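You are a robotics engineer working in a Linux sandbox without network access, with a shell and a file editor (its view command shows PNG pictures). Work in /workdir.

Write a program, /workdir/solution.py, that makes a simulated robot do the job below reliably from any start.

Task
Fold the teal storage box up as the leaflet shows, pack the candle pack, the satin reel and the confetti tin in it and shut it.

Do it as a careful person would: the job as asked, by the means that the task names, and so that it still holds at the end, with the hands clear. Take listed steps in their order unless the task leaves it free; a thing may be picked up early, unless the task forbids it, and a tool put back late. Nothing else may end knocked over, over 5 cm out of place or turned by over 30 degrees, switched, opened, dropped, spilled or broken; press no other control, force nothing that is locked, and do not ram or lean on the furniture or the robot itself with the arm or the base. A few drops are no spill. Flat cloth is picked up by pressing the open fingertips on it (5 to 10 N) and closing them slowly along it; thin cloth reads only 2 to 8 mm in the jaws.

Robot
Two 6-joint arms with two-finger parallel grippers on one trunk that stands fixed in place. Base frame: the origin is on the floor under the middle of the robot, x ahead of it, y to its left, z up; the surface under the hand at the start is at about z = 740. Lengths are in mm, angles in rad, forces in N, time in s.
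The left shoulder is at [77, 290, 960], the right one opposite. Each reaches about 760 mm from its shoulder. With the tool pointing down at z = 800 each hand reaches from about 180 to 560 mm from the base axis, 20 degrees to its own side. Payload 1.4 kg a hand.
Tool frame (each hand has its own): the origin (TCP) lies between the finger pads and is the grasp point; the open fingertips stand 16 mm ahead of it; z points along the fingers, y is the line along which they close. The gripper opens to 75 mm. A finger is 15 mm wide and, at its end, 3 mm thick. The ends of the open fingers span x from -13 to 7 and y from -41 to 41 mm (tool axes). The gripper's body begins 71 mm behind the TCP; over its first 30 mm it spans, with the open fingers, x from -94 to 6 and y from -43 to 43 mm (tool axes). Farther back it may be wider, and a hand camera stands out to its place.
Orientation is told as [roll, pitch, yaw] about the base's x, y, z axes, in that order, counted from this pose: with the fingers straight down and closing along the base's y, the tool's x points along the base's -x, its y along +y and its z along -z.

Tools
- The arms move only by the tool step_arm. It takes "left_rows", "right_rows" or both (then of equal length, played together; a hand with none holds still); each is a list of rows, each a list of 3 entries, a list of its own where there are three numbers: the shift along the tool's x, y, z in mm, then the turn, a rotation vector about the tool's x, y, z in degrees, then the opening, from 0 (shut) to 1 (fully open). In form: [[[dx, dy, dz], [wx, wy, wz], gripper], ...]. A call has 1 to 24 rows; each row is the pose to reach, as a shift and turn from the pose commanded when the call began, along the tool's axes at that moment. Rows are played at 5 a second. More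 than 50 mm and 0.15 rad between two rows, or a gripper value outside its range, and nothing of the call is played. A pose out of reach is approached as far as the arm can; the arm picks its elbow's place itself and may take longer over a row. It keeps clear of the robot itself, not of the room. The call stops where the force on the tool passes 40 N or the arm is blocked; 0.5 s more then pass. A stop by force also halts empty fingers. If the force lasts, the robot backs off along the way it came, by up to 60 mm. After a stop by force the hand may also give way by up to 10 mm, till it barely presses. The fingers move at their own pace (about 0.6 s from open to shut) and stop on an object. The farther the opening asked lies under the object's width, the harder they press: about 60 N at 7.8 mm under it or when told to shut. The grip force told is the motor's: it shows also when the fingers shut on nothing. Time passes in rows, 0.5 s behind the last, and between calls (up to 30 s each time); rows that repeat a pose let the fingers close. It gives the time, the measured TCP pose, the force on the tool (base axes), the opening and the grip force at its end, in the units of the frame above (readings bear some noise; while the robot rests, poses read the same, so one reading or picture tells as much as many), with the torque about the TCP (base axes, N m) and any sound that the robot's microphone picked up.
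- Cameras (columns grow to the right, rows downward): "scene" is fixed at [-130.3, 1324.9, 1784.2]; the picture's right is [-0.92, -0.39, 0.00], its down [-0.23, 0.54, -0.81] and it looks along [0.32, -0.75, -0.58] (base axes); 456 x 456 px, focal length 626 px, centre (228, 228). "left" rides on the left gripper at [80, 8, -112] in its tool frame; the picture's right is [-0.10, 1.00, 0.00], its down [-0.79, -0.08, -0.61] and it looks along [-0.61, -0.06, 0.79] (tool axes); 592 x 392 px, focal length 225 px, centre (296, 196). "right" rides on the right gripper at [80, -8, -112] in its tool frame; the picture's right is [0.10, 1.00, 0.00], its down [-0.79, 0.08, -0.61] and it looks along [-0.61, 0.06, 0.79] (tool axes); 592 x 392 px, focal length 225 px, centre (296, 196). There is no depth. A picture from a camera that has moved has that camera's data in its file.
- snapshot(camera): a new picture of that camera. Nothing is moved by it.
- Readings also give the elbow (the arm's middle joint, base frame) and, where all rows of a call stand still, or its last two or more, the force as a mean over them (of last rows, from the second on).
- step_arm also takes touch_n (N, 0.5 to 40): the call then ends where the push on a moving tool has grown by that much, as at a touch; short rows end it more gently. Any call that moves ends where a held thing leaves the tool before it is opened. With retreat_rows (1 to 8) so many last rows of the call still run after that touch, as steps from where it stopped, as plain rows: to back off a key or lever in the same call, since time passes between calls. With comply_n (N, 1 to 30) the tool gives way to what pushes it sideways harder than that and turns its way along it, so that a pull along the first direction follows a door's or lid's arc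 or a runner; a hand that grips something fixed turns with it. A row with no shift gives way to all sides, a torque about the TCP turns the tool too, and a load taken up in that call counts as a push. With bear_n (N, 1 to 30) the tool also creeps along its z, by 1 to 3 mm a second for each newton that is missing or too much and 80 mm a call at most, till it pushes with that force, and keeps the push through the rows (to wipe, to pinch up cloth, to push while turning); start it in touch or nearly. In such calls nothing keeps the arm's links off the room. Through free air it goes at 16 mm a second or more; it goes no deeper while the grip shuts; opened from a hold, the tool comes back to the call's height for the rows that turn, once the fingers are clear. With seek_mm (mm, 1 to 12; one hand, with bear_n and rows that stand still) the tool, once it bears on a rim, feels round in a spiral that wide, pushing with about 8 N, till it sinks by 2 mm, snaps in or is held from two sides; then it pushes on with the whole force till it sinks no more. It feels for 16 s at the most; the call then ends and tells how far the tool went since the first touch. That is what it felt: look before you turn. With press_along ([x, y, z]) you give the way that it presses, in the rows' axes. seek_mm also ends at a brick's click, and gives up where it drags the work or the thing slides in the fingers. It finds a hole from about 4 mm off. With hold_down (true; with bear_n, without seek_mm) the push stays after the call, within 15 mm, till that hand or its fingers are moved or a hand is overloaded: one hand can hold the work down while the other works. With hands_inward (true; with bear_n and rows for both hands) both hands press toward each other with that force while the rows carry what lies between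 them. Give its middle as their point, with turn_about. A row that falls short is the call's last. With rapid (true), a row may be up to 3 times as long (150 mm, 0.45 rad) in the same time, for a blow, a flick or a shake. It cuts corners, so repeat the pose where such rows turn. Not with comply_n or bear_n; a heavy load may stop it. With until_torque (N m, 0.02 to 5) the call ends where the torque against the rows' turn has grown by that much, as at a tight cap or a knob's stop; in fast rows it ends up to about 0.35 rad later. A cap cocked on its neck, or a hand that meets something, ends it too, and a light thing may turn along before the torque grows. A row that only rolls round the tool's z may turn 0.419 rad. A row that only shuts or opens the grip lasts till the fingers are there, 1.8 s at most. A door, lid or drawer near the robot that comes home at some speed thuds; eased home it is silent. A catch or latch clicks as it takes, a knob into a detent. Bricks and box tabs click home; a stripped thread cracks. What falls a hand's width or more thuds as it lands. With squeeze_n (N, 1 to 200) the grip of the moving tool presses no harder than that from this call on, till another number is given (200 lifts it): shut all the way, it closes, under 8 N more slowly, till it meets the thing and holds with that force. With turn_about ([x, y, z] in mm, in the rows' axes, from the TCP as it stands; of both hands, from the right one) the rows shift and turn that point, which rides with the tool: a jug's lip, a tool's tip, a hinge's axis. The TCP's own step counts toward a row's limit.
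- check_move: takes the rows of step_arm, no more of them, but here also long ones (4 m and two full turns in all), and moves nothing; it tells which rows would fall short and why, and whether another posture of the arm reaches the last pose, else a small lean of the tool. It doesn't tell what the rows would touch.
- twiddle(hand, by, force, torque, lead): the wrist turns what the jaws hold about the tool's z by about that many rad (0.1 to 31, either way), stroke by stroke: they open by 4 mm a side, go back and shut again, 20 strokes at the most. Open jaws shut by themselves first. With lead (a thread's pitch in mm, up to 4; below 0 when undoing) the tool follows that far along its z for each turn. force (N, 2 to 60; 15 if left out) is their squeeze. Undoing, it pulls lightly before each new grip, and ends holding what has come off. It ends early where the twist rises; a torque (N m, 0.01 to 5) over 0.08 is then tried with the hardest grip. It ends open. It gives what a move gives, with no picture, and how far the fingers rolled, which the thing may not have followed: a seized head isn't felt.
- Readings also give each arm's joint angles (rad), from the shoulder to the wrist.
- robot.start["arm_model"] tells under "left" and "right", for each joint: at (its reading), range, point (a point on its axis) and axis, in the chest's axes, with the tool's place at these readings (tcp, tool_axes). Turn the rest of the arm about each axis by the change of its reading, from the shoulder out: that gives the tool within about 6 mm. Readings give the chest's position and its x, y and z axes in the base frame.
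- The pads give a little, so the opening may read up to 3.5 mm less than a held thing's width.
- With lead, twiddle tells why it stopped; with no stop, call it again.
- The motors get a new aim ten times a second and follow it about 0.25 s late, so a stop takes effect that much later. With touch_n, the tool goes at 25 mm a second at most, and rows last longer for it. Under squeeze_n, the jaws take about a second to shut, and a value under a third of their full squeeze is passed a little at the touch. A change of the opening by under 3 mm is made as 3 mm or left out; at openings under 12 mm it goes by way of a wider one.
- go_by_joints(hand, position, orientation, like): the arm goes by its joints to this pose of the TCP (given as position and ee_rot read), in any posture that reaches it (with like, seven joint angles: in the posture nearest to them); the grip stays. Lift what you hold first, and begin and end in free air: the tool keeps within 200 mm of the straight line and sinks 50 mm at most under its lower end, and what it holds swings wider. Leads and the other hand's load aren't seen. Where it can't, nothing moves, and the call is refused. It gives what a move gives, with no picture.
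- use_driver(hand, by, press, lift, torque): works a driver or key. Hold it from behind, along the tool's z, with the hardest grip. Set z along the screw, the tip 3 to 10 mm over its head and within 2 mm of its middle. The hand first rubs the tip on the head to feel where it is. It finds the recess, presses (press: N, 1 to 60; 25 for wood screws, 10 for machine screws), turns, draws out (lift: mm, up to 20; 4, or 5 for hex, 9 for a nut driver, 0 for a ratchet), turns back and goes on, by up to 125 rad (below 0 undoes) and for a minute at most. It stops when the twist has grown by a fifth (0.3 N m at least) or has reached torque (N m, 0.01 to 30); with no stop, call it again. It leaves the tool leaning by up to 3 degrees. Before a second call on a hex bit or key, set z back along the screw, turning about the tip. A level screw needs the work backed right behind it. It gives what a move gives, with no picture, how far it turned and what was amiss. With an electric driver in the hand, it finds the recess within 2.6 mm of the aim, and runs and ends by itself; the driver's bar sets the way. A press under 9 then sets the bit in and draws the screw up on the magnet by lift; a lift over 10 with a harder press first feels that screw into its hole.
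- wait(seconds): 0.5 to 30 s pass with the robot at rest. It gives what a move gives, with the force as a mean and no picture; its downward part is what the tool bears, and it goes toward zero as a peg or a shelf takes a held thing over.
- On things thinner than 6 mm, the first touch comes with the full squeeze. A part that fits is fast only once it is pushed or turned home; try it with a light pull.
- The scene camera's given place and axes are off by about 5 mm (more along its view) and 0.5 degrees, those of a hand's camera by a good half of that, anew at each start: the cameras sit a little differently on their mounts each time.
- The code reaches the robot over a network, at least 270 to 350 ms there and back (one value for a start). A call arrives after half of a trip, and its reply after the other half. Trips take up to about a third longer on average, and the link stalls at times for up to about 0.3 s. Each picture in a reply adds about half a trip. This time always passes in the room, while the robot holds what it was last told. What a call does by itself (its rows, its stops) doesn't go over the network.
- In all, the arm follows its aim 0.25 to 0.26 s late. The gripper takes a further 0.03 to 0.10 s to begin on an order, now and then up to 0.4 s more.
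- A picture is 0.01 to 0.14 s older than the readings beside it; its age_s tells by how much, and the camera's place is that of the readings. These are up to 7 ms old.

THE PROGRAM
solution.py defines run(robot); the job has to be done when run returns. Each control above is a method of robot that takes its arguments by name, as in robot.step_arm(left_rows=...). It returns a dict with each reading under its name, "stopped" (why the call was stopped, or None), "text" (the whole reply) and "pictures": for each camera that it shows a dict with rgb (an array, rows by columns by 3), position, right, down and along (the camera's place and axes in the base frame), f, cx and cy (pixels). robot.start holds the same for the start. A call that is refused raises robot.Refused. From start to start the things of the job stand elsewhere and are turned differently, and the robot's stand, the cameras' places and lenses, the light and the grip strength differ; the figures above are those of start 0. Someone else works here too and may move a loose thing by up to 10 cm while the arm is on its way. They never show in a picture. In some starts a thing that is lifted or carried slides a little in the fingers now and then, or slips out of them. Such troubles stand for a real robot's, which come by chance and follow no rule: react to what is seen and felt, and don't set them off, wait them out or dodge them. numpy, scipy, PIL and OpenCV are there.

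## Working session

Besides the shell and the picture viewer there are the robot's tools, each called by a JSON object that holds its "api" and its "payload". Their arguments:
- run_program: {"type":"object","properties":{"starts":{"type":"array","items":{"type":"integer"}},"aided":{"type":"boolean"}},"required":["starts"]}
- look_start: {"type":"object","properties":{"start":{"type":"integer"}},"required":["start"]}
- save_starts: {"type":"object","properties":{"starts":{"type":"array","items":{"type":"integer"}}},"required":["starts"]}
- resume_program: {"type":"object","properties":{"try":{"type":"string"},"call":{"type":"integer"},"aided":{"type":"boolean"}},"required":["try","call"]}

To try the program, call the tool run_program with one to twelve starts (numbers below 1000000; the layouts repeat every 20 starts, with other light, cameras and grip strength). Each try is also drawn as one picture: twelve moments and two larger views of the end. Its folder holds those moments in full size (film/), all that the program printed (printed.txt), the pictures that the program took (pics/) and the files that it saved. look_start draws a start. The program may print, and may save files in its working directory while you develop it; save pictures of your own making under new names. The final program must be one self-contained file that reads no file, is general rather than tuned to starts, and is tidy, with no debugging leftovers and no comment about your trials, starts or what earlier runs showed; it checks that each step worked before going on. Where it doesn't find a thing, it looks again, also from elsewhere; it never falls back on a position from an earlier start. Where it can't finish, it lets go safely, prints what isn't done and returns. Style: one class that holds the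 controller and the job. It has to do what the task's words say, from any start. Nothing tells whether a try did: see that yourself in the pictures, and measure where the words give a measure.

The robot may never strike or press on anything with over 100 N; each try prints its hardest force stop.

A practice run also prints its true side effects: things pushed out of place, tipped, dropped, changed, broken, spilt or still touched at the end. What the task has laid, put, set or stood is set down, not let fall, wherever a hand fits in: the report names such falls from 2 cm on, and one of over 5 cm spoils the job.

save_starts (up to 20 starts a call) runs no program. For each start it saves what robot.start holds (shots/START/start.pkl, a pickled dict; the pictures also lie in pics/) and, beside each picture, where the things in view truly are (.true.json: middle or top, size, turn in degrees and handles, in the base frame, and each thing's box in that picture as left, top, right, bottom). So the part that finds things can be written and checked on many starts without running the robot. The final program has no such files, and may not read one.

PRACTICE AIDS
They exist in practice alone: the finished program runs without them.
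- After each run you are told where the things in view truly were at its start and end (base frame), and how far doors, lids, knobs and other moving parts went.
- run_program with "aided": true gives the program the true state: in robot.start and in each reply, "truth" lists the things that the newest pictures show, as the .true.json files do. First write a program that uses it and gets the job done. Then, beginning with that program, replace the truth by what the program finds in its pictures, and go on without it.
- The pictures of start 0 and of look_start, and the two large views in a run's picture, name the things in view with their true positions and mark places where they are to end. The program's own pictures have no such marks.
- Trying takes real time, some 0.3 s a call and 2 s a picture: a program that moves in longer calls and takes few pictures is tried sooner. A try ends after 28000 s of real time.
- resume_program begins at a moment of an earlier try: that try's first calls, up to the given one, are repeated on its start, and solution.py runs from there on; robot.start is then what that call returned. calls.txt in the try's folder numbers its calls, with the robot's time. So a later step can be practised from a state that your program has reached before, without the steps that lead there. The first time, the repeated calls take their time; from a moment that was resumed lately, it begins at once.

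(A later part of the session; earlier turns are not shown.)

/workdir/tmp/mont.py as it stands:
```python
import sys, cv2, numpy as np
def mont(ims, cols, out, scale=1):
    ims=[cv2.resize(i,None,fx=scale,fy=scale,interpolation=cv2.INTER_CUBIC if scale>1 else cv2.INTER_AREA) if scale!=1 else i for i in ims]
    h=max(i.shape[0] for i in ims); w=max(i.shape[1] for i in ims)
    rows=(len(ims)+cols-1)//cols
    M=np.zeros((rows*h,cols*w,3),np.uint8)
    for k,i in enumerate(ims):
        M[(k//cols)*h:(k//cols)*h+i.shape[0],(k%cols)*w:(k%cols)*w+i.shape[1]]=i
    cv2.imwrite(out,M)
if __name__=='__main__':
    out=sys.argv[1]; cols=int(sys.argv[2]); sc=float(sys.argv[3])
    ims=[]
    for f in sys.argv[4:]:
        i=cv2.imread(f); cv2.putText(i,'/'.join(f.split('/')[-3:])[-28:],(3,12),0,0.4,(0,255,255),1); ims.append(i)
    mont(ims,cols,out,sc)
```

```bash
cd /workdir; cat dev/harness.py dev/common.py; cat L L2; cat tmp/ed.py; cat tmp/d5.py; cat show.py; ls runs | tail -12; nproc
```

```text
import pickle, base64, time, traceback
np.set_printoptions(precision=1, suppress=True, linewidth=200)
TRUE = {'front':'front wall','back':'back wall','lid':'lid','tuck':'tuck flap'}
for _s in ('left ','right '):
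    TRUE.update({_s+'front ear':_s+'front ear',_s+'back ear':_s+'back ear',_s+'outer':_s+'outer wall',_s+'top':_s+'wall top',_s+'inner':_s+'inner wall',_s+'wing':_s+'lid wing'})
def short(n):
    n=n.replace('teal storage box ','')
    return {'front wall':'F','back wall':'B','front':'F','back':'B','lid':'lid','tuck':'tuck'}.get(n) or ('tuck' if n.split()[0] not in('left','right') else n[0].upper()+{'front ear':'fe','back ear':'be','outer wall':'o','outer':'o','wall top':'t','top':'t','inner wall':'i','inner':'i','lid wing':'w','wing':'w'}[n.split(' ',1)[1]])
STATIC=('robot','reading','plan','panels','index','carried','hinge_axes','hinge_points','rim_points','rim_normals','rim_owner','rim_beyond','logf','states','views','shots','frozen','troubles','first','last','tries','edge_distance')
class Spy:
    def __init__(s,robot,dev): s._r=robot; s._d=dev; s.start=robot.start; s.Refused=robot.Refused
    def __getattr__(s,name):
        def call(**k):
            d=s._d
            if name!='step_arm': d.keep()
            r=getattr(s._r,name)(**k); d.calls+=1
            if name=='snapshot':
                d.truth=r.get('truth') or []
            extra=[l for l in r['text'].split('\n') if not l.startswith(('left_','right_','time_s','chest','taken')) and 'joints allow' not in l]
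            if extra or r['stopped']: d.log('!!',[e[:110] for e in extra])
            return r
        return call
class Dev(BoxPacker):
    def __init__(s,robot):
        s.logf=open('log.txt','w'); s.states={}; s.views=[]; s.shots=[]; s.frozen=set(); s.first=s.last=None; s.tries=3; s.troubles=(RuntimeError,robot.Refused); s.calls=0; s.truth=robot.start.get('truth') or []
        if SAVED:
            s.build_blank(); s.holding={}; s.__dict__.update(pickle.loads(base64.b64decode(SAVED))); s.reading=s.last_reading
        else: super().__init__(robot)
        s.robot=Spy(robot,s)
    def keep(s):
        if s.calls in s.frozen: return
        s.last_reading={k:v for k,v in s.reading.items() if k not in('pictures','truth')}
        s.states[s.calls]=pickle.dumps({k:v for k,v in s.__dict__.items() if k not in STATIC})
    def play(s,*a,**k):
        s.keep(); return super().play(*a,**k)
    def step(s,*a,**k):
        r=super().step(*a,**k); s.keep(); return r
    def log(s,*a): print('[%d]'%s.calls,*a,file=s.logf,flush=True)
    def tr(s):
        o=[]
        for t in s.truth:
            if t['name']=='teal storage box': o.insert(0,'box %d,%d,%d y%d t%d'%(*t['centre'],t['yaw'],t['tilt']))
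            elif 'now' in t and abs(t['now'])>=1: o.append('%s=%d'%(short(t['name']),t['now']))
        return ' '.join(o[:1]+sorted(o[1:]))
    def goods(s):
        for t in s.truth:
            if t['name']=='teal storage box': s.truebox=s.frame(s.rot([0,0,np.radians(t['yaw'])]),np.subtract(t['centre'],(0,0,1.4)))
        B=s.inverse(getattr(s,'truebox',s.box()))
        return ' '.join('%s %s y%d t%d'%(t['name'][:6],s.apply(B,t['centre']),t['yaw'],t['tilt']) for t in s.truth if t['name'] in s.GOODS)
    def est(s):
        b=s.state[s.BOX_STATE]
        return 'box %.0f,%.0f,%.0f y%.0f t%.0f '%(b[0],b[1],b[2]+1.4,np.degrees(b[5]),np.degrees(np.hypot(b[3],b[4])))+' '.join(sorted('%s=%.0f'%(short(n),s.angle(n)) for n in list(s.panels)[1:] if abs(s.angle(n))>=1))
    def hs(s,h):
        w=s.where(h)[:3,3]
        return '%s %.0f,%.0f,%.0f off %.0f,%.0f,%.0f g%.1f'%(h[0],*w,*(w-s.aimed(h)[:3,3]),s.reading[h+'_finger_gap'])
    def take_view(s,hand,picture=None):
        v=super().take_view(hand,picture); v['call']=s.calls
        s.shots.append(dict(call=s.calls,hand=hand,pic={k:v[k] for k in('rgb','position','right','down','along','f','cx','cy')},truth=s.truth))
        return v
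    def draw(s,v):
        im=cv2.resize((255*(v['rgb'][...,::-1]/255.)**0.75).astype('u1'),None,fx=2,fy=2,interpolation=cv2.INTER_CUBIC)
        m=s.edge_model(v,s.state); f=s.find_edges(v,m,1.5+.5*m['scale'])[1]
        for p,g in zip(m['pixels'],f): cv2.circle(im,tuple(np.round(p*2+.5).astype(int).tolist()),1,(0,255,255) if g else (0,0,255),-1)
        cv2.imwrite('v%03d.jpg'%v['call'],cv2.rotate(im,cv2.ROTATE_180))
    def observe(s,hands,creases=()):
        m=super().observe(hands,creases); vs=s.views
        s.truth=list({t['name']:t for v in s.shots[-len(vs):] for t in v['truth']}.values())
        for v in vs: s.draw(v)
        s.log(s.caller(),'LOOK',*['%s%d/%d'%(v['hand'][0],*s.support(v)) for v in vs],'m%.0f'%(100*s.mismatch(vs,s.state)),'MOVED %.0f'%m if m else '',s.cmp())
        return m
    def cmp(s):
        b=s.state[s.BOX_STATE]; o=['box %.0f,%.0f y%.0f'%(b[0],b[1],np.degrees(b[5]))]; T={}
        for t in s.truth:
            if t['name']=='teal storage box': o.append('(%+.0f%+.0f%+.0f y%+.0f)'%(*(t['centre']-b[:3]-(0,0,1.4)),t['yaw']-np.degrees(b[5])))
            elif 'now' in t: T[short(t['name'])]=t['now']
        said=s.__dict__.setdefault('said',{})
        for n in list(s.panels)[1:]:
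            k=short(n); e=s.angle(n); t=T.get(k)
            if t is not None and abs(t-e)>(1.2 if k in "FB" else 2.5): o.append('%s=%.0f(T%.0f)'%(k,e,t)); said[k]=None
            elif said.get(k,0) is None or abs(said.get(k,0)-e)>2.5: o.append('%s=%.0f%s'%(k,e,'?'*(t is None))); said[k]=e
        return ' '.join(o)
    def caller(s):
        import sys
        f=sys._getframe(2)
        while f.f_code.co_name in('look','move','<genexpr>'): f=f.f_back
        return f.f_code.co_name
    def move(s,speed=60.0,dwell=0,options=None,**p):
        super().move(speed,dwell,options,**p)
        s.log(' ',s.caller(),' | '.join(s.hs(h) for h in p))
    def spot_good(s,n,v):
        r=super().spot_good(n,v); s.log('SPOT',n,r,'|T',s.goods()); return r
    def attempt(s,name,step,tries=3):
        if s.first and s.first not in name or s.last=='done': return True
        s.first=None; s.keep(); s.frozen.add(s.calls); s.log('STEP',name)
        if s.last and s.last in name: s.last='done'
        def logged():
            try: step()
            except s.troubles as e:
                s.log('FAIL',e,[f.name for f in traceback.extract_tb(e.__traceback__)][1:]); s.keep(); s.frozen.add(s.calls); s.tries-=1
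                if s.tries<=0: raise StopIteration
                raise
        return super().attempt(name,logged,tries)
    def go(s,first=None,last=None,tries=3):
        s.first,s.last,s.tries=first,last,tries
        try: s.run(); s.log('FINISHED')
        except StopIteration: pass
    def peek(s,*hands,tag='',box=False):
        """picture, with the truth taken over"""
        T={}
        vs=[]
        for h in hands:
            if h=='scene':
                r=s.robot.snapshot(camera=h); cv2.imwrite('v%03d.jpg'%s.calls,cv2.resize(r['pictures'][h]['rgb'][...,::-1],None,fx=1.72,fy=1.72,interpolation=cv2.INTER_CUBIC))
            else: vs.append(s.take_view(h))
            T.update({t['name']:t for t in s.truth})
        s.truth=list(T.values()); names={short(n):n for n in list(s.panels)[1:]}
        for t in s.truth:
            if 'now' in t: s.expect(names[short(t['name'])],t['now'],0.5)
            elif box and t['name']=='teal storage box':
                b=s.state[s.BOX_STATE]; now=np.array([*t['centre'][:2],np.radians(t['yaw'])])
                if not hasattr(s,'boxoff'): s.boxoff=b[[0,1,5]]-now
                b[[0,1,5]]=now+s.boxoff
        for v in vs: s.draw(v)
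        s.log(tag,s.tr(),'|',' | '.join(s.hs(h) for h in hands if h!='scene'))
def run(robot):
    d=Dev(robot)
    try: experiment(d)
    except Exception: d.log(' / '.join(l.strip()[:150] for l in traceback.format_exc().split('\n')[3:] if l.strip() and l.strip()[0] not in '~^' and 'File' not in l))
    d.keep(); d.log('end',d.reading['time_s'],'cpu',round(time.process_time()))
    pickle.dump(d.states,open('states.pkl','wb')); pickle.dump(d.shots,open('views.pkl','wb'))
def _aj(s,hand):
    g=BoxPacker.await_jaws(s,hand); s.log('jaws',s.hs(hand)); return g
Dev.await_jaws=_aj
#!/bin/bash
n=$(basename $(ls -d /workdir/runs/${1}* | tail -1) | cut -d_ -f1); for d in /workdir/runs/${n}_*; do echo $d; cat $d/log.txt; done
#!/bin/bash
/workdir/L ${1:-0} | sed -E 's/ [LR](be|fe|i|o|t)=[0-9]+//g' | cut -c1-230 | tail -${N:-40}
def cut(s,a,b,new):
    i=s.index(a); j=s.index(b,i) if b else len(s); return s[:i]+new+s[j:]
class F:
    def __init__(s,n):
        import glob; s.p=glob.glob(f'/workdir/parts/{n}*')[0]; s.s=open(s.p).read()
    def cut(s,a,b,new): s.s=cut(s.s,a,b,new); return s.w()
    def rep(s,a,b):
        assert a in s.s,a; s.s=s.s.replace(a,b); return s.w()
    def w(s): open(s.p,'w').write(s.s); return s
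from dry import *
Dry.observe=lambda s,*a,**k:0; Dry.look=lambda s,*a,**k:[0,0]
g0=Dry.gap_now
def gn(s,h):
    if not s.gap[h] and any(f.function=='lock_side' for f in inspect.stack(0)[:4]): s.clicks+=.3; return 8.6
    return g0(s,h)
Dry.gap_now=gn
exec(sys.argv[1])
#!/usr/bin/env python3
"""show.py run cols scale calls..."""
import sys,glob,cv2
sys.path.insert(0,'/workdir/tmp')
from mont import mont
d=sorted(glob.glob(f'/workdir/runs/{sys.argv[1]}*'))[-1]; ims=[]
for c in sys.argv[4:]:
    i=cv2.imread(f'{d}/v{int(c):03d}.jpg')
    if i.shape[1]>1000: i=i[150:]
    else: i=cv2.resize(i,(634,634))
    cv2.putText(i,c,(5,35),0,1.2,(0,255,255),2); ims.append(i)
mont(ims,int(sys.argv[2]),'/workdir/tmp/a.png',float(sys.argv[3]))
081_start9
082_start2
083_start6
084_start2
084_start3
084_start4
084_start5
084_start6
084_start7
084_start8
084_start9
085_start5
2
```

```bash
cd /workdir; grep -h "out of reach" runs/08*/log.txt | cut -c1-400 | head; grep -h -B2 -A3 "out of reach" runs/084_start2/log.txt | cut -c1-260 | head -30; cat dev/e1.py | tail -30; cat runs/085_start5/log.txt | cut -c1-250
```

```text
[238] !! ['right hand out of reach, approached as far as the arm can: row 1 (row 1: the arm would meet the other arm; sho']
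[238] FAIL a move fell short: out of reach ['close_right', 'roll_side', '_ls', 'lock_side', 'let_go', 'move', 'move', 'play', 'play', 'step', 'step']
[237] !! ['heard: click, click']
[237]   lock_side r 95,-4,25 off 0,-3,-2 g14.0
[238] !! ['right hand out of reach, approached as far as the arm can: row 1 (row 1: the arm would meet the other arm; sho']
[238] FAIL a move fell short: out of reach ['close_right', 'roll_side', '_ls', 'lock_side', 'let_go', 'move', 'move', 'play', 'play', 'step', 'step']
[238] end 423.8 cpu 23
    return (d.frame(attitude, (x * side, -4, z)) @ d.shift(y=-side * gap / 2), gap, np.array([force[0] * side, 0, force[1]]))
Dev.lim={}
Dev.clicks=0
def tilt(d,h):
    w=d.where(h); return 'tilt %.1f yaw %.1f'%(np.degrees(np.arcsin(w[2,1])),np.degrees(np.arcsin(w[1,1])))
def ang(d,tag,side='left'):
    T={}
    for h in ('left','right'):
        d.robot.snapshot(camera=h); T.update({short(t['name']):t['now'] for t in d.truth if 'now' in t})
    k=side[0].upper(); o,t,i=[T.get(k+x,np.nan) for x in 'oti']; a=np.radians(np.cumsum([o,t,i]))
    d.log(tag,'o%.1f t%.1f i%.1f'%(o,t,i),'edge x%.1f z%.1f'%(93.5+np.cos(a)@[61,6.8,61.9],1.4+np.sin(a)@[61,6.8,61.9]),*['%s%.1f'%(n,T[n]) for n in ('F','B',k+'fe',k+'be') if n in T],d.hs(side),tilt(d,side),'N%.0f'%d.reading[side+'_gripper_force'])
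def _ls(s,hand):
    ang(s,'ROLLED',hand); BoxPacker.lock_side(s,hand)
Dev.lock_side=_ls
def experiment(d):
    
    def astride(y, z, gap=64, force=(0, 0), roll=0.8):
        attitude = d.rot([roll, 0, 0]) @ d.grip((0, 0, 0), 180, 35)[:3, :3]
        return d.frame(attitude, (10, y, z + 3)) @ d.shift(y=-gap / 2), gap, np.r_[0, force]
    def on_tuck(lid, degrees):
        return d.apply(d.panel_frames(d.folded({'lid': lid, 'tuck': degrees}))[d.index['tuck']], (0, 275, -1.4))[1:]
    fence=d.grip((0, 61, 42), 40, 40, -15)
    lid, start = d.angle('lid'), d.angle('tuck')
    d.log(d.est())
    stages = [astride(*on_tuck(lid, start)), astride(*on_tuck(lid + 3, max(start, 72)), 64, (0.5, -2)),
              astride(*on_tuck(50, 92), 64, (2.3, -2)), astride(-41, 88, 64, (3.5, -1)), astride(-43, 80, 46, (2.8, -1.5))]
    for st in stages:
        d.move(25, 0, left=(fence, 0, st[2] * (0, -0.8, 0)), right=st)
        d.peek('left','right','scene',tag=str(d.apply(d.where('right'),(0,d.gap_now('right')/2,0))))
    
[327] box 400,52,741 y-90 t0 B=88 F=89 Lbe=90 Lfe=90 Li=99 Lo=90 Lt=81 Lw=87 Rbe=90 Rfe=90 Ri=99 Ro=89 Rt=81 Rw=88 lid=46 tuck=47
[328]   experiment l -0,64,39 off -0,3,-3 g0.0 | r 9,-41,170 off -1,1,2 g65.0
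[331] [  9.  -63.5 146.9] box 393,52,741 y-90 t0 B=91 F=89 Lbe=89 Li=99 Lo=89 Lt=79 Lw=87 Rbe=89 Ri=99 Rw=87 lid=42 tuck=48 | l -0,64,39 off -0,3,-3 g0.0 | r 9,-41,170 off -1,1,2 g65.0
[332]   experiment l 0,63,39 off 0,2,-3 g0.0 | r 11,-42,139 off 1,-1,-4 g65.0
[335] [ 11.3 -65.  115.8] box 393,52,741 y-90 t0 B=91 F=89 Li=99 Lo=89 Lt=79 Lw=88 Ri=99 Rw=88 lid=50 tuck=69 | l 0,63,39 off 0,2,-3 g0.0 | r 11,-42,139 off 1,-1,-4 g65.0
[336]   experiment l 0,62,40 off 0,1,-2 g0.0 | r 12,-36,122 off 2,-4,-6 g65.1
[339] [ 12.1 -58.8  98.7] box 393,52,741 y-90 t0 B=91 F=89 Li=99 Lo=89 Lt=79 Lw=88 Ri=99 Ro=89 Rt=79 Rw=88 lid=54 tuck=87 | l 0,62,40 off 0,1,-2 g0.0 | r 12,-36,122 off 2,-4,-6 g65.1
[340]   experiment l -0,61,40 off -0,0,-2 g0.0 | r 12,-21,111 off 2,-2,-3 g65.3
[343] [ 11.7 -43.5  87.4] box 393,51,741 y-90 t0 B=91 F=89 Li=99 Lo=89 Lt=79 Lw=88 Rfe=89 Ri=99 Ro=89 Rt=79 Rw=88 lid=50 tuck=114 | l -0,61,40 off -0,0,-2 g0.0 | r 12,-21,111 off 2,-2,-3 g65.3
[344]   experiment l 0,61,40 off 0,0,-2 g0.0 | r 12,-20,105 off 2,7,6 g49.3
[347] [ 12.2 -36.8  87.3] box 393,51,742 y-90 t0 B=91 F=89 Li=99 Lo=89 Lt=79 Lw=87 Rfe=89 Ri=99 Ro=89 Rt=79 Rw=87 lid=43 tuck=120 | l 0,61,40 off 0,0,-2 g0.0 | r 12,-20,105 off 2,7,6 g49.3
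[347] end 645.7 cpu 2
```

```bash
cd /workdir; for s in 3 4 5 6 8 9; do echo == $s; sed -n '/STEP put the wings/,$p' runs/084_start$s/log.txt | sed -E 's/ [LR](be|fe|i|o|t)=[0-9]+(\(T[0-9]+\))?//g' | cut -c1-200 | head -22; done
```

```text
== 3
[286] STEP put the wings in
[287]   enter_wings l -124,59,143 off -0,-1,2 g51.0 | r 122,57,144 off -0,-1,2 g49.9
[289] enter_wings LOOK l132/176 r135/177 m6  box 406,52 y-90 (-4+2-0 y+1)
[290]   enter_wings l -78,43,138 off -6,-0,-4 g37.1 | r 78,46,139 off 6,3,-3 g36.9
[291]   enter_wings l -79,-16,80 off -4,-2,-6 g29.1 | r 78,-16,80 off 3,-2,-6 g29.1
[292]   enter_wings l -94,-17,82 off -1,-3,-4 g32.0 | r 94,-16,82 off 1,-2,-5 g32.2
[293]   enter_wings l -124,-10,90 off 0,-0,-0 g50.0 | r 123,-9,91 off -1,1,-0 g50.2
[295] enter_wings LOOK l89/120 r98/132 m2  box 397,52 y-89 (-5+2-0 y+0) lid=41(T38) Rw=87 Lw=87
[295] STEP put the tuck in
[296]   tuck_in l 0,75,43 off 0,-2,1 g0.0 | r 12,-36,201 off 2,-1,-3 g62.1
[298] tuck_in LOOK l90/115 r42/46 m19  box 396,52 y-89 (-4+2-0 y+0) B=88(T91) lid=41(T38)
[300]   tuck_in l -1,61,41 off -1,-0,-1 g0.0 | r 14,-47,80 off 4,3,-2 g46.2
[301]   tuck_in l 1,77,43 off 1,0,1 g0.0 | r 11,-53,135 off 1,-1,-3 g46.1
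[302]   tuck_in l -121,75,77 off -1,-2,-5 g0.0
[303]   home l -240,-25,136 off -0,3,1 g75.0 | r 274,-31,129 off -0,-2,-1 g74.9
[305] tuck_in LOOK l76/107 r152/206 m11  box 386,49 y-87 (-2+2-0 y-1) B=88? lid=77(T74) tuck=101
[305] STEP shut the lid
[306]   press_lid r 0,-21,121 off 0,0,1 g0.0
[308] press_lid LOOK l77/106 r95/147 m9  box 386,49 y-88 (-2+2-0 y-0) B=88(T91) lid=77(T74) tuck=105(T101)
[310]   press_lid r 3,-36,63 off 3,-3,-6 g0.0
[311]   press_lid r 1,-31,106 off 1,1,-4 g0.0
[312]   home r 276,-29,126 off 2,-2,-4 g74.5
== 4
[307] STEP put the wings in
[308]   enter_wings l -123,58,145 off 0,-1,3 g49.9 | r 121,57,143 off -1,-1,1 g51.1
[310] enter_wings LOOK l134/177 r142/187 m5  box 407,51 y-90 (+6-0-0 y-0)
[311]   enter_wings l -77,44,139 off -4,0,-3 g36.9 | r 78,46,137 off 6,2,-5 g37.0
[312]   enter_wings l -79,-19,78 off -3,-5,-8 g29.4 | r 78,-17,78 off 3,-3,-8 g29.5
[313]   enter_wings l -94,-16,84 off -1,-2,-3 g32.2 | r 94,-19,78 off 1,-5,-8 g29.2
[314]   enter_wings l -122,-11,91 off 2,-2,1 g50.2 | r 124,-11,89 off -0,-2,-1 g50.2
[316] enter_wings LOOK l89/126 r90/127 m3  box 400,52 y-89 (+5-0-0 y-1) lid=47? Rw=88 Lw=87
[316] STEP put the tuck in
[317]   tuck_in l 2,75,43 off 2,-2,1 g0.0 | r 12,-46,187 off 2,-2,-5 g65.2
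[319] tuck_in LOOK l85/115 r52/73 m20  box 398,52 y-89 (+7+0-0 y-1) B=88(T91) lid=47(T44)
[321]   tuck_in l 0,60,42 off 1,-1,-0 g0.0 | r 14,-48,79 off 4,2,-3 g45.0
[322]   tuck_in l 1,77,43 off 1,0,1 g0.0 | r 11,-54,134 off 1,-1,-4 g44.9
[323]   tuck_in l -122,76,78 off -2,-1,-4 g0.0
[324]   home l -241,-29,135 off 0,-0,0 g74.8 | r 276,-36,129 off 1,-2,-1 g74.7
[326] tuck_in LOOK l87/123 r160/203 m9  box 386,46 y-88 (+9-0-0 y-2) B=88? lid=78? tuck=101?
[326] STEP shut the lid
[327]   press_lid r 1,-23,118 off 1,-0,-0 g0.0
[329] press_lid LOOK l89/126 r100/152 m8  box 387,46 y-88 (+8+0-0 y-2) B=88(T91) lid=78(T74) tuck=105(T101)
[331]   press_lid r -0,-33,78 off -0,0,9 g0.0
[332]   press_lid r 2,-31,107 off 2,0,-3 g0.0
[333]   home r 275,-25,129 off 0,-1,-1 g75.0
== 5
[315] STEP put the wings in
[316]   enter_wings l -123,59,145 off -0,0,3 g50.1 | r 122,56,142 off 1,-2,-0 g50.1
[318] enter_wings LOOK l134/180 r133/181 m6  box 407,51 y-90 (-4+1-0 y+0)
[319]   enter_wings l -78,44,136 off -6,0,-6 g37.1 | r 79,46,136 off 7,2,-6 g37.1
[320]   enter_wings l -78,-19,78 off -3,-5,-8 g29.4 | r 79,-18,77 off 4,-4,-9 g29.4
[321]   enter_wings l -95,-18,82 off -1,-4,-4 g32.2 | r 95,-17,80 off 1,-4,-7 g29.6
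[322]   enter_wings l -124,-9,92 off 0,0,1 g50.1 | r 124,-9,91 off -0,0,-0 g50.1
[324] enter_wings LOOK l79/108 r84/114 m3  box 402,51 y-90 (-6+1-0 y-0) lid=47? Rw=88 Lw=88
[324] STEP put the tuck in
[325]   tuck_in l 0,74,43 off 0,-3,1 g0.0 | r 13,-45,188 off 3,-2,-4 g65.1
[327] tuck_in LOOK l97/122 r42/45 m19  box 400,52 y-90 (-4+0-0 y-0) B=88(T91) lid=46(T42)
[329]   tuck_in l 0,65,39 off 0,4,-3 g0.0 | r 3,-8,121 off -7,42,39 g49.5
[330]   tuck_in l -1,77,43 off -1,-0,1 g0.0 | r 6,-44,142 off -4,9,4 g49.0
[331]   tuck_in l -120,74,77 off -0,-3,-5 g0.0
[332]   home l -239,-35,135 off 1,-1,0 g75.0 | r 275,-31,129 off -0,-0,-1 g74.8
[334] tuck_in LOOK l70/92 r78/155 m0 MOVED 58 box 342,52 y-89 (-5-1-0 y+0) B=88? lid=25? tuck=102? Rw=88(T63) Lw=87(T63)
[334] FAIL the box has shifted ['tuck_in', 'look']
[335]   let_go l -244,20,165 off 2,-0,-1 g75.0
[336]   withdraw l -198,19,164 off 2,-1,-1 g75.0
[337]   home l -239,25,134 off 1,-0,-1 g75.0
[338]   let_go r 286,22,155 off -3,-1,-1 g74.8
[339]   withdraw r 201,19,153 off 1,-2,-2 g74.8
== 6
[292] STEP put the wings in
[293]   enter_wings l -130,63,153 off -5,6,12 g51.1 | r 120,52,142 off -2,-3,1 g51.3
[295] enter_wings LOOK l126/173 r154/194 m5  box 418,59 y-88 (-6-2-0 y-1) Lw=53(T56)
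[296]   enter_wings l -82,49,148 off -9,8,6 g37.0 | r 79,41,135 off 7,0,-6 g37.3
[297]   enter_wings l -87,-9,79 off -12,6,-5 g28.3 | r 77,-19,80 off 2,-3,-3 g29.4
[298]   enter_wings l -100,-11,84 off -7,4,-1 g31.5 | r 90,-15,87 off -3,1,2 g29.2
[299]   enter_wings l -129,-3,95 off -5,8,6 g49.7 | r 123,-12,89 off -1,-1,0 g49.5
[301] enter_wings LOOK l73/127 r85/114 m3  box 407,56 y-92 (-7-1-0 y-1) lid=34? Rw=88 Lw=88
[301] STEP put the tuck in
[302]   tuck_in l -7,89,50 off -7,12,8 g0.0 | r 13,-29,210 off 3,-3,-5 g64.4
[304] tuck_in LOOK l54/76 r49/95 m24  box 405,56 y-93 (-5-1-0 y-0) B=89(T91)
[307]   tuck_in l -6,73,50 off -6,12,8 g0.0 | r 19,-53,73 off 9,-3,-9 g46.2
[308]   tuck_in l -8,91,53 off -8,14,11 g0.0 | r 11,-55,134 off 1,-2,-3 g46.2
[309]   tuck_in l -129,86,87 off -9,9,5 g0.0
[310]   home l -241,-46,143 off -3,5,8 g75.0 | r 277,-24,130 off 0,-2,-0 g75.0
[312] tuck_in LOOK l104/126 r138/179 m7  box 411,58 y-91 (-5-4-0 y-0) B=89? lid=83? tuck=101?
[312] STEP shut the lid
[313]   press_lid r 1,-31,110 off 1,-2,1 g0.0
[315] press_lid LOOK l104/126 r151/193 m6  box 412,56 y-91 (-6-2-0 y-0) B=89(T91) tuck=101(T98)
[317]   press_lid r 1,-35,79 off 1,-0,12 g0.0
[318]   press_lid r 2,-34,103 off 2,-0,-5 g0.0
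[319]   home r 275,-36,133 off -0,1,3 g74.8
== 8
[353] STEP put the wings in
[354]   enter_wings l -124,57,142 off -1,-0,0 g51.0 | r 122,55,140 off -1,-2,-1 g51.2
[356] enter_wings LOOK l146/192 r151/195 m5  box 406,51 y-90 (-10-3-0 y-1)
[357]   enter_wings l -77,42,137 off -4,-0,-5 g37.2 | r 76,43,138 off 4,0,-4 g37.2
[358]   enter_wings l -79,-21,76 off -3,-7,-9 g29.1 | r 78,-20,78 off 2,-5,-7 g29.1
[359]   enter_wings l -94,-19,81 off -1,-5,-5 g32.0 | r 94,-19,80 off 1,-5,-6 g32.2
[360]   enter_wings l -124,-11,89 off -0,-1,-1 g49.9 | r 122,-11,90 off -2,-1,1 g50.2
[362] enter_wings LOOK l102/136 r88/128 m3  box 405,51 y-90 (-11-2-0 y-0) lid=45 Rw=87 Lw=87
[362] STEP put the tuck in
[363]   tuck_in l 2,76,42 off 2,-1,-0 g0.0 | r 12,-44,190 off 2,-3,-5 g63.2
[365] tuck_in LOOK l85/104 r32/48 m20  box 404,50 y-90 (-10-1-0 y-0) B=88(T91)
[367]   tuck_in l 1,61,44 off 1,-0,2 g0.0 | r 12,-49,79 off 2,1,-3 g45.8
[368]   tuck_in l 1,76,43 off 1,-1,1 g0.0 | r 10,-53,134 off 0,-1,-3 g45.5
[369]   tuck_in l -121,75,78 off -1,-2,-4 g0.0
[370]   home l -240,-38,135 off -0,-0,0 g74.9 | r 277,-37,130 off 2,-2,0 g74.6
[372] tuck_in LOOK l108/130 r141/201 m10  box 395,49 y-89 (-10-4-0 y-0) B=89? lid=77(T75) tuck=101?
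[372] STEP shut the lid
[373]   press_lid r -0,-25,118 off -0,-2,-1 g0.0
[375] press_lid LOOK l110/132 r118/164 m7  box 395,48 y-89 (-10-3-0 y-0) B=89(T91) lid=77 tuck=105(T101)
[377]   press_lid r 2,-35,79 off 1,-1,12 g0.0
[378]   press_lid r 2,-34,106 off 2,-1,-3 g0.0
[379]   home r 277,-32,129 off 2,-1,-1 g74.9
== 9
[283] STEP put the wings in
[284]   enter_wings l -124,58,141 off -1,-1,-1 g51.2 | r 122,56,144 off 0,-2,2 g49.8
[286] enter_wings LOOK l128/178 r129/168 m6  box 408,51 y-90 (+4+3-0 y+0)
[287]   enter_wings l -77,44,138 off -5,-0,-4 g37.0 | r 79,46,137 off 6,2,-5 g37.0
[288]   enter_wings l -79,-17,80 off -3,-3,-6 g29.7 | r 79,-16,80 off 3,-2,-6 g30.0
[289]   enter_wings l -94,-17,82 off -1,-4,-5 g29.0 | r 95,-15,82 off 2,-2,-5 g29.7
[290]   enter_wings l -124,-10,89 off -0,-0,-1 g50.2 | r 125,-9,90 off 1,0,-0 g49.8
[292] enter_wings LOOK l96/132 r81/111 m4  box 387,51 y-93 (+3+1-0 y-0) lid=38? Rw=87 Lw=87
[292] STEP put the tuck in
[293]   tuck_in l -1,76,41 off -1,-1,-1 g0.0 | r 13,-30,207 off 3,-1,-4 g64.7
[295] tuck_in LOOK l32/79 r37/80 m20  box 387,51 y-93 (+3+1-0 y-0) B=88(T91) lid=38(T34)
[297]   tuck_in l 0,60,40 off 0,-1,-2 g0.0 | r 14,-47,79 off 4,3,-3 g46.5
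[298]   tuck_in l 1,77,42 off 1,-0,-0 g0.0 | r 12,-53,135 off 2,-1,-3 g46.5
[299]   tuck_in l -119,75,79 off 1,-2,-3 g0.0
[300]   home l -238,-35,134 off 1,-2,-1 g74.9 | r 277,-5,128 off 2,-2,-2 g74.9
[302] tuck_in LOOK l80/118 r152/193 m2  box 379,47 y-91 (+5+1-0 y-1) B=88? lid=77? tuck=101?
[302] STEP shut the lid
[303]   press_lid r -0,-22,120 off -0,-1,-1 g0.0
[305] press_lid LOOK l81/116 r92/141 m8  box 378,47 y-91 (+6+1-0 y-1) B=88(T91) lid=77(T74) tuck=105(T102)
[307]   press_lid r 2,-34,63 off 2,-0,-6 g0.0
[308]   press_lid r 2,-31,106 off 2,1,-4 g0.0
[309]   home r 277,-6,127 off 2,-2,-3 g74.9
```

```bash
cd /workdir; sed -n '/STEP crease/,/STEP put the wings/p' runs/084_start6/log.txt | sed -E 's/ [LR](be|fe|i|o|t)=[0-9]+(\(T[0-9]+\))?//g' | cut -c1-220; grep -h '!!' runs/08[0-4]*/log.txt | grep -v "heard: click" | cut -d' ' -f2- | cut -c1-200 | sed -E 's/[0-9.]+/N/g' | sort | uniq -c | sort -rn | head -20; ls runs/084_start6 | grep -v jpg; sed -n 1,3p runs/084_start6/calls.txt | cut -c1-300
```

```text
[265] STEP crease the flaps of the lid
[266]   take_flaps l -169,63,176 off -5,3,10 g45.8 | r 164,58,164 off -0,-2,-2 g44.9
[268] take_flaps LOOK l156/234 r170/239 m18  box 397,95 y-89 (-6-2-0 y-1) B=89?
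[269]   take_flaps l -120,62,135 off -5,3,12 g2.1 | r 116,58,119 off 1,-1,-3 g2.1
[270] jaws l -120,61,135 off -5,2,12 g2.1
[271] jaws r 116,56,120 off 1,-1,-3 g2.1
[272]   reshape l -122,62,141 off -6,0,6 g2.1 | r 69,33,122 off -4,2,2 g2.1
[274] crease_lid LOOK l135/229 r38/100 m10  box 404,95 y-90 (-3+2+3 y-1) Rw=115 Lw=5
[275]   reshape l -67,26,141 off -4,2,1 g2.1 | r 102,34,122 off -0,2,-0 g2.1
[277] crease_lid LOOK l23/85 r142/244 m9  box 407,98 y-89 (-7-3+4 y-1) Rw=56 Lw=116
[278]   reshape l -165,22,141 off -1,-6,1 g2.1 | r 39,32,123 off -2,-0,1 g2.1
[279]   let_go r 124,-9,161 off -1,1,-0 g30.1
[280]   take_flaps r 122,59,200 off 0,-1,-1 g45.1
[282] take_flaps LOOK l100/240 r9/12 m22  box 407,157 y-87 (-5+2+5 y-1) Rw=59 Lw=54
[283]   take_flaps r 55,58,199 off -2,-2,-2 g2.1
[284] jaws r 55,58,199 off -2,-2,-2 g2.1
[285]   reshape l -111,26,146 off -1,-3,3 g2.1 | r 54,35,178 off -1,1,7 g2.3
[287] crease_lid LOOK l70/220 r121/205 m17  box 410,161 y-85 (-3+1+7 y-1) tuck=95(T92)
[288]   reshape l 5,26,148 off -0,2,3 g2.1 | r 171,24,199 off -1,-3,-0 g2.3
[289]   let_go r 127,33,199 off -0,0,-1 g30.1
[290]   let_go l -138,-7,195 off -3,5,10 g29.9
[292] crease_lid LOOK l201/289 r96/133 m17  box 420,58 y-88 (-8-1-0 y-1) tuck=47 Lw=53(T56)
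[292] STEP put the wings in
     82 !! ['stops so far: N, the hardest at N N']
      2 !! ['stops so far: N, the hardest at N N', 'stopped in row N (left hand): the force on the tool passed its limit at N N (the readings are from after the ']
      1 !! ['stops so far: N, the hardest at N N', 'stopped in row N (right hand): the force on the tool passed its limit at N N (the readings are from after the']
      1 !! ['stopped in row N (right hand): the held thing left the tool; the commanded pose is now the measured one']
      1 !! ['right hand out of reach, approached as far as the arm can: row N (row N: the arm would meet the other arm; sho']
calls.txt
film
film.png
log.txt
pics
printed.txt
solution.py
states.pkl
views.pkl
1 3.2 s step_arm
2 3.6 s snapshot
3 4.1 s snapshot
```

```bash
cd /workdir; grep -nE "!!| l -?[0-9]+,.* off|STEP" runs/084_start6/log.txt | sed -E 's/ [LR](be|fe|i|o|t)=[0-9]+(\(T[0-9]+\))?//g' | cut -c1-150 | sed -n 28,125p
```

```text
39:[44] jaws l -46,-68,33 off -1,1,-1 g2.3
40:[45]   reshape l -82,-83,35 off 1,4,-1 g2.3
42:[48]   reshape l -61,-85,126 off -2,-1,-2 g2.3
49:[57]   reshape l -38,-80,30 off 1,-5,-5 g2.3 | r 118,72,36 off 0,-6,-3 g2.5
51:[60]   reshape l -44,-69,39 off -4,-4,-7 g2.5 | r 114,58,30 off -3,-4,1 g2.5
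52:[63]   reshape l -48,-54,-53 off 2,-2,5 g2.5 | r 121,61,10 off 1,2,2 g2.3
55:[67]   reshape l -40,-57,23 off 3,2,1 g2.3
58:[70] STEP fold the right ears in
59:[71]   reshape l -45,-59,35 off 1,0,-1 g2.3
71:[87] STEP fold the left ears in
91:[110]   let_go l -72,-62,70 off 1,-0,-2 g40.5
92:[111]   hold_ears l -189,-31,117 off 1,-1,-3 g40.5
94:[114]   fold_left_ears l -209,49,90 off 1,-1,0 g0.0
95:[115]   fold_ear l -131,87,21 off 1,-6,-7 g0.0
96:[117]   fold_ear l -55,36,34 off 2,5,4 g0.0
97:[118]   fold_ear l -118,20,28 off -0,-1,-1 g0.0
98:[119]   fold_ear l -163,20,57 off -0,-1,-2 g0.0
100:[122]   fold_left_ears l -200,-19,90 off -0,1,-0 g0.0
101:[123]   fold_ear l -130,-92,28 off 2,-3,-1 g0.0
102:[125]   fold_ear l -55,-42,26 off 2,-12,-3 g0.0
103:[126]   fold_ear l -117,-21,27 off 0,-0,-3 g0.0
104:[127]   fold_ear l -161,-23,58 off 1,-2,-2 g0.0
106:[129] STEP roll and lock the left wall
108:[131]   roll_side l -272,-9,37 off 1,-1,-0 g0.0
110:[134]   roll_side l -203,-8,-30 off 1,-0,-2 g0.0
112:[136]   roll_side l -102,-3,74 off -3,1,-2 g68.3
114:[139]   roll_side l -83,-3,25 off 2,1,4 g23.7
115:[140]   roll_side l -90,-1,25 off 0,3,4 g8.5
116:[142] ROLLED o90.0 t69.5 i110.5 edge x87.1 z2.9 F88.3 Lfe89.6 Lbe89.6 l -90,-1,25 off 0,3,4 g8.5 tilt -0.4 yaw -0.2 N56
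117:[143] jaws l -90,-1,25 off -0,3,4 g8.5
118:[144]   lock_side l -91,-1,26 off -0,0,0 g9.2
119:[145]   lock_side l -91,-2,25 off 1,-0,-1 g10.6
120:[146] !! ['heard: click, click']
121:[146]   lock_side l -93,-2,25 off 1,-1,-1 g14.3
122:[147]   let_go l -91,-1,24 off 1,0,-0 g28.3
123:[148]   lock_side l -89,-6,22 off 1,-2,-2 g28.3
124:[149]   let_go l -90,-36,74 off -1,1,1 g28.3
126:[151] STEP roll and lock the right wall
127:[152]   hold_side l -91,-36,75 off -1,-1,-1 g36.3
128:[153]   hold_side l -91,-5,22 off -1,-1,-2 g8.7
129:[154] jaws l -91,-5,22 off -1,-1,-2 g8.7
133:[159]   reshape l -95,-3,22 off -1,2,1 g8.7
137:[164]   reshape l -84,-11,23 off 2,-1,-2 g8.7
140:[168] !! ['stopped in row 15 (right hand): the held thing left the tool; the commanded pose is now the measured one']
147:[176] !! ['heard: click, click']
153:[181] STEP set the box ready
155:[183]   reshape l -27,10,27 off -5,10,5 g8.7
156:[184]   let_go l -90,-26,82 off -4,10,5 g29.9
157:[185]   present_box l -149,-31,114 off -3,6,7 g29.9
158:[186]   home l -244,-36,140 off -4,1,5 g74.8
160:[188] STEP pack the confetti tin
182:[214] STEP pack the satin reel
204:[238] STEP pack the candle pack
229:[265] STEP crease the flaps of the lid
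230:[266]   take_flaps l -169,63,176 off -5,3,10 g45.8 | r 164,58,164 off -0,-2,-2 g44.9
232:[269]   take_flaps l -120,62,135 off -5,3,12 g2.1 | r 116,58,119 off 1,-1,-3 g2.1
233:[270] jaws l -120,61,135 off -5,2,12 g2.1
235:[272]   reshape l -122,62,141 off -6,0,6 g2.1 | r 69,33,122 off -4,2,2 g2.1
237:[275]   reshape l -67,26,141 off -4,2,1 g2.1 | r 102,34,122 off -0,2,-0 g2.1
239:[278]   reshape l -165,22,141 off -1,-6,1 g2.1 | r 39,32,123 off -2,-0,1 g2.1
245:[285]   reshape l -111,26,146 off -1,-3,3 g2.1 | r 54,35,178 off -1,1,7 g2.3
247:[288]   reshape l 5,26,148 off -0,2,3 g2.1 | r 171,24,199 off -1,-3,-0 g2.3
249:[290]   let_go l -138,-7,195 off -3,5,10 g29.9
251:[292] STEP put the wings in
252:[293]   enter_wings l -130,63,153 off -5,6,12 g51.1 | r 120,52,142 off -2,-3,1 g51.3
254:[296]   enter_wings l -82,49,148 off -9,8,6 g37.0 | r 79,41,135 off 7,0,-6 g37.3
255:[297]   enter_wings l -87,-9,79 off -12,6,-5 g28.3 | r 77,-19,80 off 2,-3,-3 g29.4
256:[298]   enter_wings l -100,-11,84 off -7,4,-1 g31.5 | r 90,-15,87 off -3,1,2 g29.2
257:[299]   enter_wings l -129,-3,95 off -5,8,6 g49.7 | r 123,-12,89 off -1,-1,0 g49.5
259:[301] STEP put the tuck in
260:[302]   tuck_in l -7,89,50 off -7,12,8 g0.0 | r 13,-29,210 off 3,-3,-5 g64.4
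262:[307]   tuck_in l -6,73,50 off -6,12,8 g0.0 | r 19,-53,73 off 9,-3,-9 g46.2
263:[308]   tuck_in l -8,91,53 off -8,14,11 g0.0 | r 11,-55,134 off 1,-2,-3 g46.2
264:[309]   tuck_in l -129,86,87 off -9,9,5 g0.0
265:[310]   home l -241,-46,143 off -3,5,8 g75.0 | r 277,-24,130 off 0,-2,-0 g75.0
267:[312] STEP shut the lid
275:[322]   let_go l -251,-49,178 off -1,1,6 g75.0
276:[323]   withdraw l -203,-48,182 off -3,1,4 g75.0
277:[324]   home l -245,-45,141 off -5,5,6 g75.0
```

```bash
cd /workdir; ./B "
try: d.let_go('right',28,0)
except RuntimeError: pass
d.log([l for l in d.reading['text'].split('\n') if not l.startswith(('left_','right_','chest'))])
d.log(d.hs('left'),d.hs('right'))
d.move(50,right=d.side_grip('right'))
d.let_go('right',30,60)
d.let_go('left',30,60)
d.home('left','right')
" 084_start2 237
```

```text
(no output)
```

{"api": "resume_program", "payload": {"try": "084_start2", "call": 237, "aided": true}}

```text
start 2: the program ran to its end; ended at 434 s after 5 calls; force stops 0; side effects: none; picture: runs/086_start2/film.png
truly, at the start (base frame, mm): teal storage box middle [401.0, 171.0, 741.0], turned -90.0 degrees; candle pack middle [532.0, -176.0, 753.0], turned -81.0 degrees; teal storage box inside top [405.0, 171.0, 743.0], turned -90.0 degrees; satin reel middle [438.0, -186.0, 754.0], turned -94.0 degrees; confetti tin middle [358.0, -194.0, 754.0], turned -74.0 degrees; teal storage box front wall middle [314.0, 170.0, 741.0], turned to 0.0 degrees (shut 90.0, open 0.0); teal storage box right front ear middle [316.0, 55.0, 741.0], turned to -0.0 degrees (shut 90.0, open 0.0); teal storage box right outer wall middle [402.0, 47.0, 741.0], turned to -0.0 degrees (shut 90.0, open 0.0); teal storage box right wall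 top middle [402.0, 13.0, 741.0], turned to 0.0 degrees (shut 90.0, open 0.0); teal storage box left front ear middle [315.0, 285.0, 741.0], turned to -0.0 degrees (shut 90.0, open 0.0); teal storage box right inner wall middle [402.0, -21.0, 741.0], turned to 0.0 degrees (shut 90.0, open 0.0); teal storage box back wall middle [488.0, 171.0, 741.0], turned to -0.0 degrees (shut 90.0, open 0.0); teal storage box right back ear middle [487.0, 56.0, 741.0], turned to 0.0 degrees (shut 90.0, open 0.0); teal storage box left outer wall middle [400.0, 295.0, 741.0], turned to -0.0 degrees (shut 90.0, open 0.0); parts tray middle [453.0, -184.0, 745.0], turned -84.0 degrees; teal storage box left wall top middle [400.0, 328.0, 741.0], turned to 0.0 degrees (shut 90.0, open 0.0)
truly, at the end (base frame, mm): teal storage box middle [393.0, 159.0, 741.0], turned -87.0 degrees; candle pack middle [532.0, -176.0, 753.0], turned -81.0 degrees; teal storage box inside top [397.0, 160.0, 743.0], turned -87.0 degrees; satin reel middle [438.0, -186.0, 754.0], turned -94.0 degrees; confetti tin middle [359.0, -194.0, 754.0], turned -74.0 degrees; teal storage box left lid wing middle [446.0, 267.0, 858.0], turned to 0.1 degrees (shut 90.0, open 0.0); parts tray middle [453.0, -184.0, 745.0], turned -84.0 degrees; teal storage box left wall top middle [388.0, 250.0, 803.0], turned to 79.9 degrees (shut 90.0, open 0.0); teal storage box left outer wall middle [388.0, 253.0, 772.0], turned to 89.6 degrees (shut 90.0, open 0.0); teal storage box left front ear middle [356.0, 248.0, 771.0], turned to 89.5 degrees (shut 90.0, open 0.0); teal storage box left inner wall middle [389.0, 246.0, 774.0], turned to 99.3 degrees (shut 90.0, open 0.0); teal storage box right lid wing middle [456.0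, 58.0, 858.0], turned to 0.2 degrees (shut 90.0, open 0.0); teal storage box left back ear middle [420.0, 251.0, 771.0], turned to 89.5 degrees (shut 90.0, open 0.0); teal storage box right wall top middle [397.0, 69.0, 803.0], turned to 80.6 degrees (shut 90.0, open 0.0); teal storage box right outer wall middle [398.0, 66.0, 772.0], turned to 89.6 degrees (shut 90.0, open 0.0); teal storage box right front ear middle [366.0, 68.0, 771.0], turned to 89.5 degrees (shut 90.0, open 0.0)
truly, parts that move: teal storage box front wall turns from 90 (shut) to 0 (open) degrees: 0 at the start, 0 to 124 on the way, 89 at the end; teal storage box right front ear turns from 90 (shut) to 0 (open) degrees: -0 at the start, -0 to 159.6 on the way, 89.5 at the end; teal storage box right outer wall turns from 90 (shut) to 0 (open) degrees: -0 at the start, -0.1 to 90.4 on the way, 89.6 at the end; teal storage box right wall top turns from 90 (shut) to 0 (open) degrees: 0 at the start, -0.1 to 98.2 on the way, 80.6 at the end; teal storage box left front ear turns from 90 (shut) to 0 (open) degrees: -0 at the start, -0.4 to 163.9 on the way, 89.5 at the end; teal storage box right inner wall turns from 90 (shut) to 0 (open) degrees: 0 at the start, -0.1 to 106.1 on the way, 98.6 at the end; teal storage box back wall turns from 90 (shut) to 0 (open) degrees: -0 at the start, -0 to 92.3 on the way, 88.6 at the end; teal storage box right back ear turns from 90 (shut) to 0 (open) degrees: 0 at the start, -3.9 to 150.4 on the way, 89.5 at the end
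```

```bash
cd /workdir; ./L 0 | cut -c1-600
```

```text
/workdir/runs/086_start2
[238] !! ['right hand out of reach, approached as far as the arm can: row 1 (row 1: the arm would meet the other arm; sho']
[238] ['time_s: 424.4', 'right hand out of reach, approached as far as the arm can: row 1 (row 1: the arm would meet the other arm; short by 9.0 mm and 0.035 rad)', "right joints allow a turn about the tool's z of: [1.047, 0.0]"]
[238] l -92,-4,21 off -3,0,-0 g8.6 r 97,-4,25 off 0,0,0 g28.1
[239]   experiment r 97,-8,17 off 7,-4,-7 g28.1
[240]   let_go r 101,-41,62 off 5,-4,-7 g30.9
[241]   let_go l -92,-34,73 off 0,1,0 g29.6
[242]   home l -241,-25,134 off -0,-0,-1 g74.6 | r 278,-29,128 off 3,-3,-2 g74.9
[242] end 433.7 cpu 2
```

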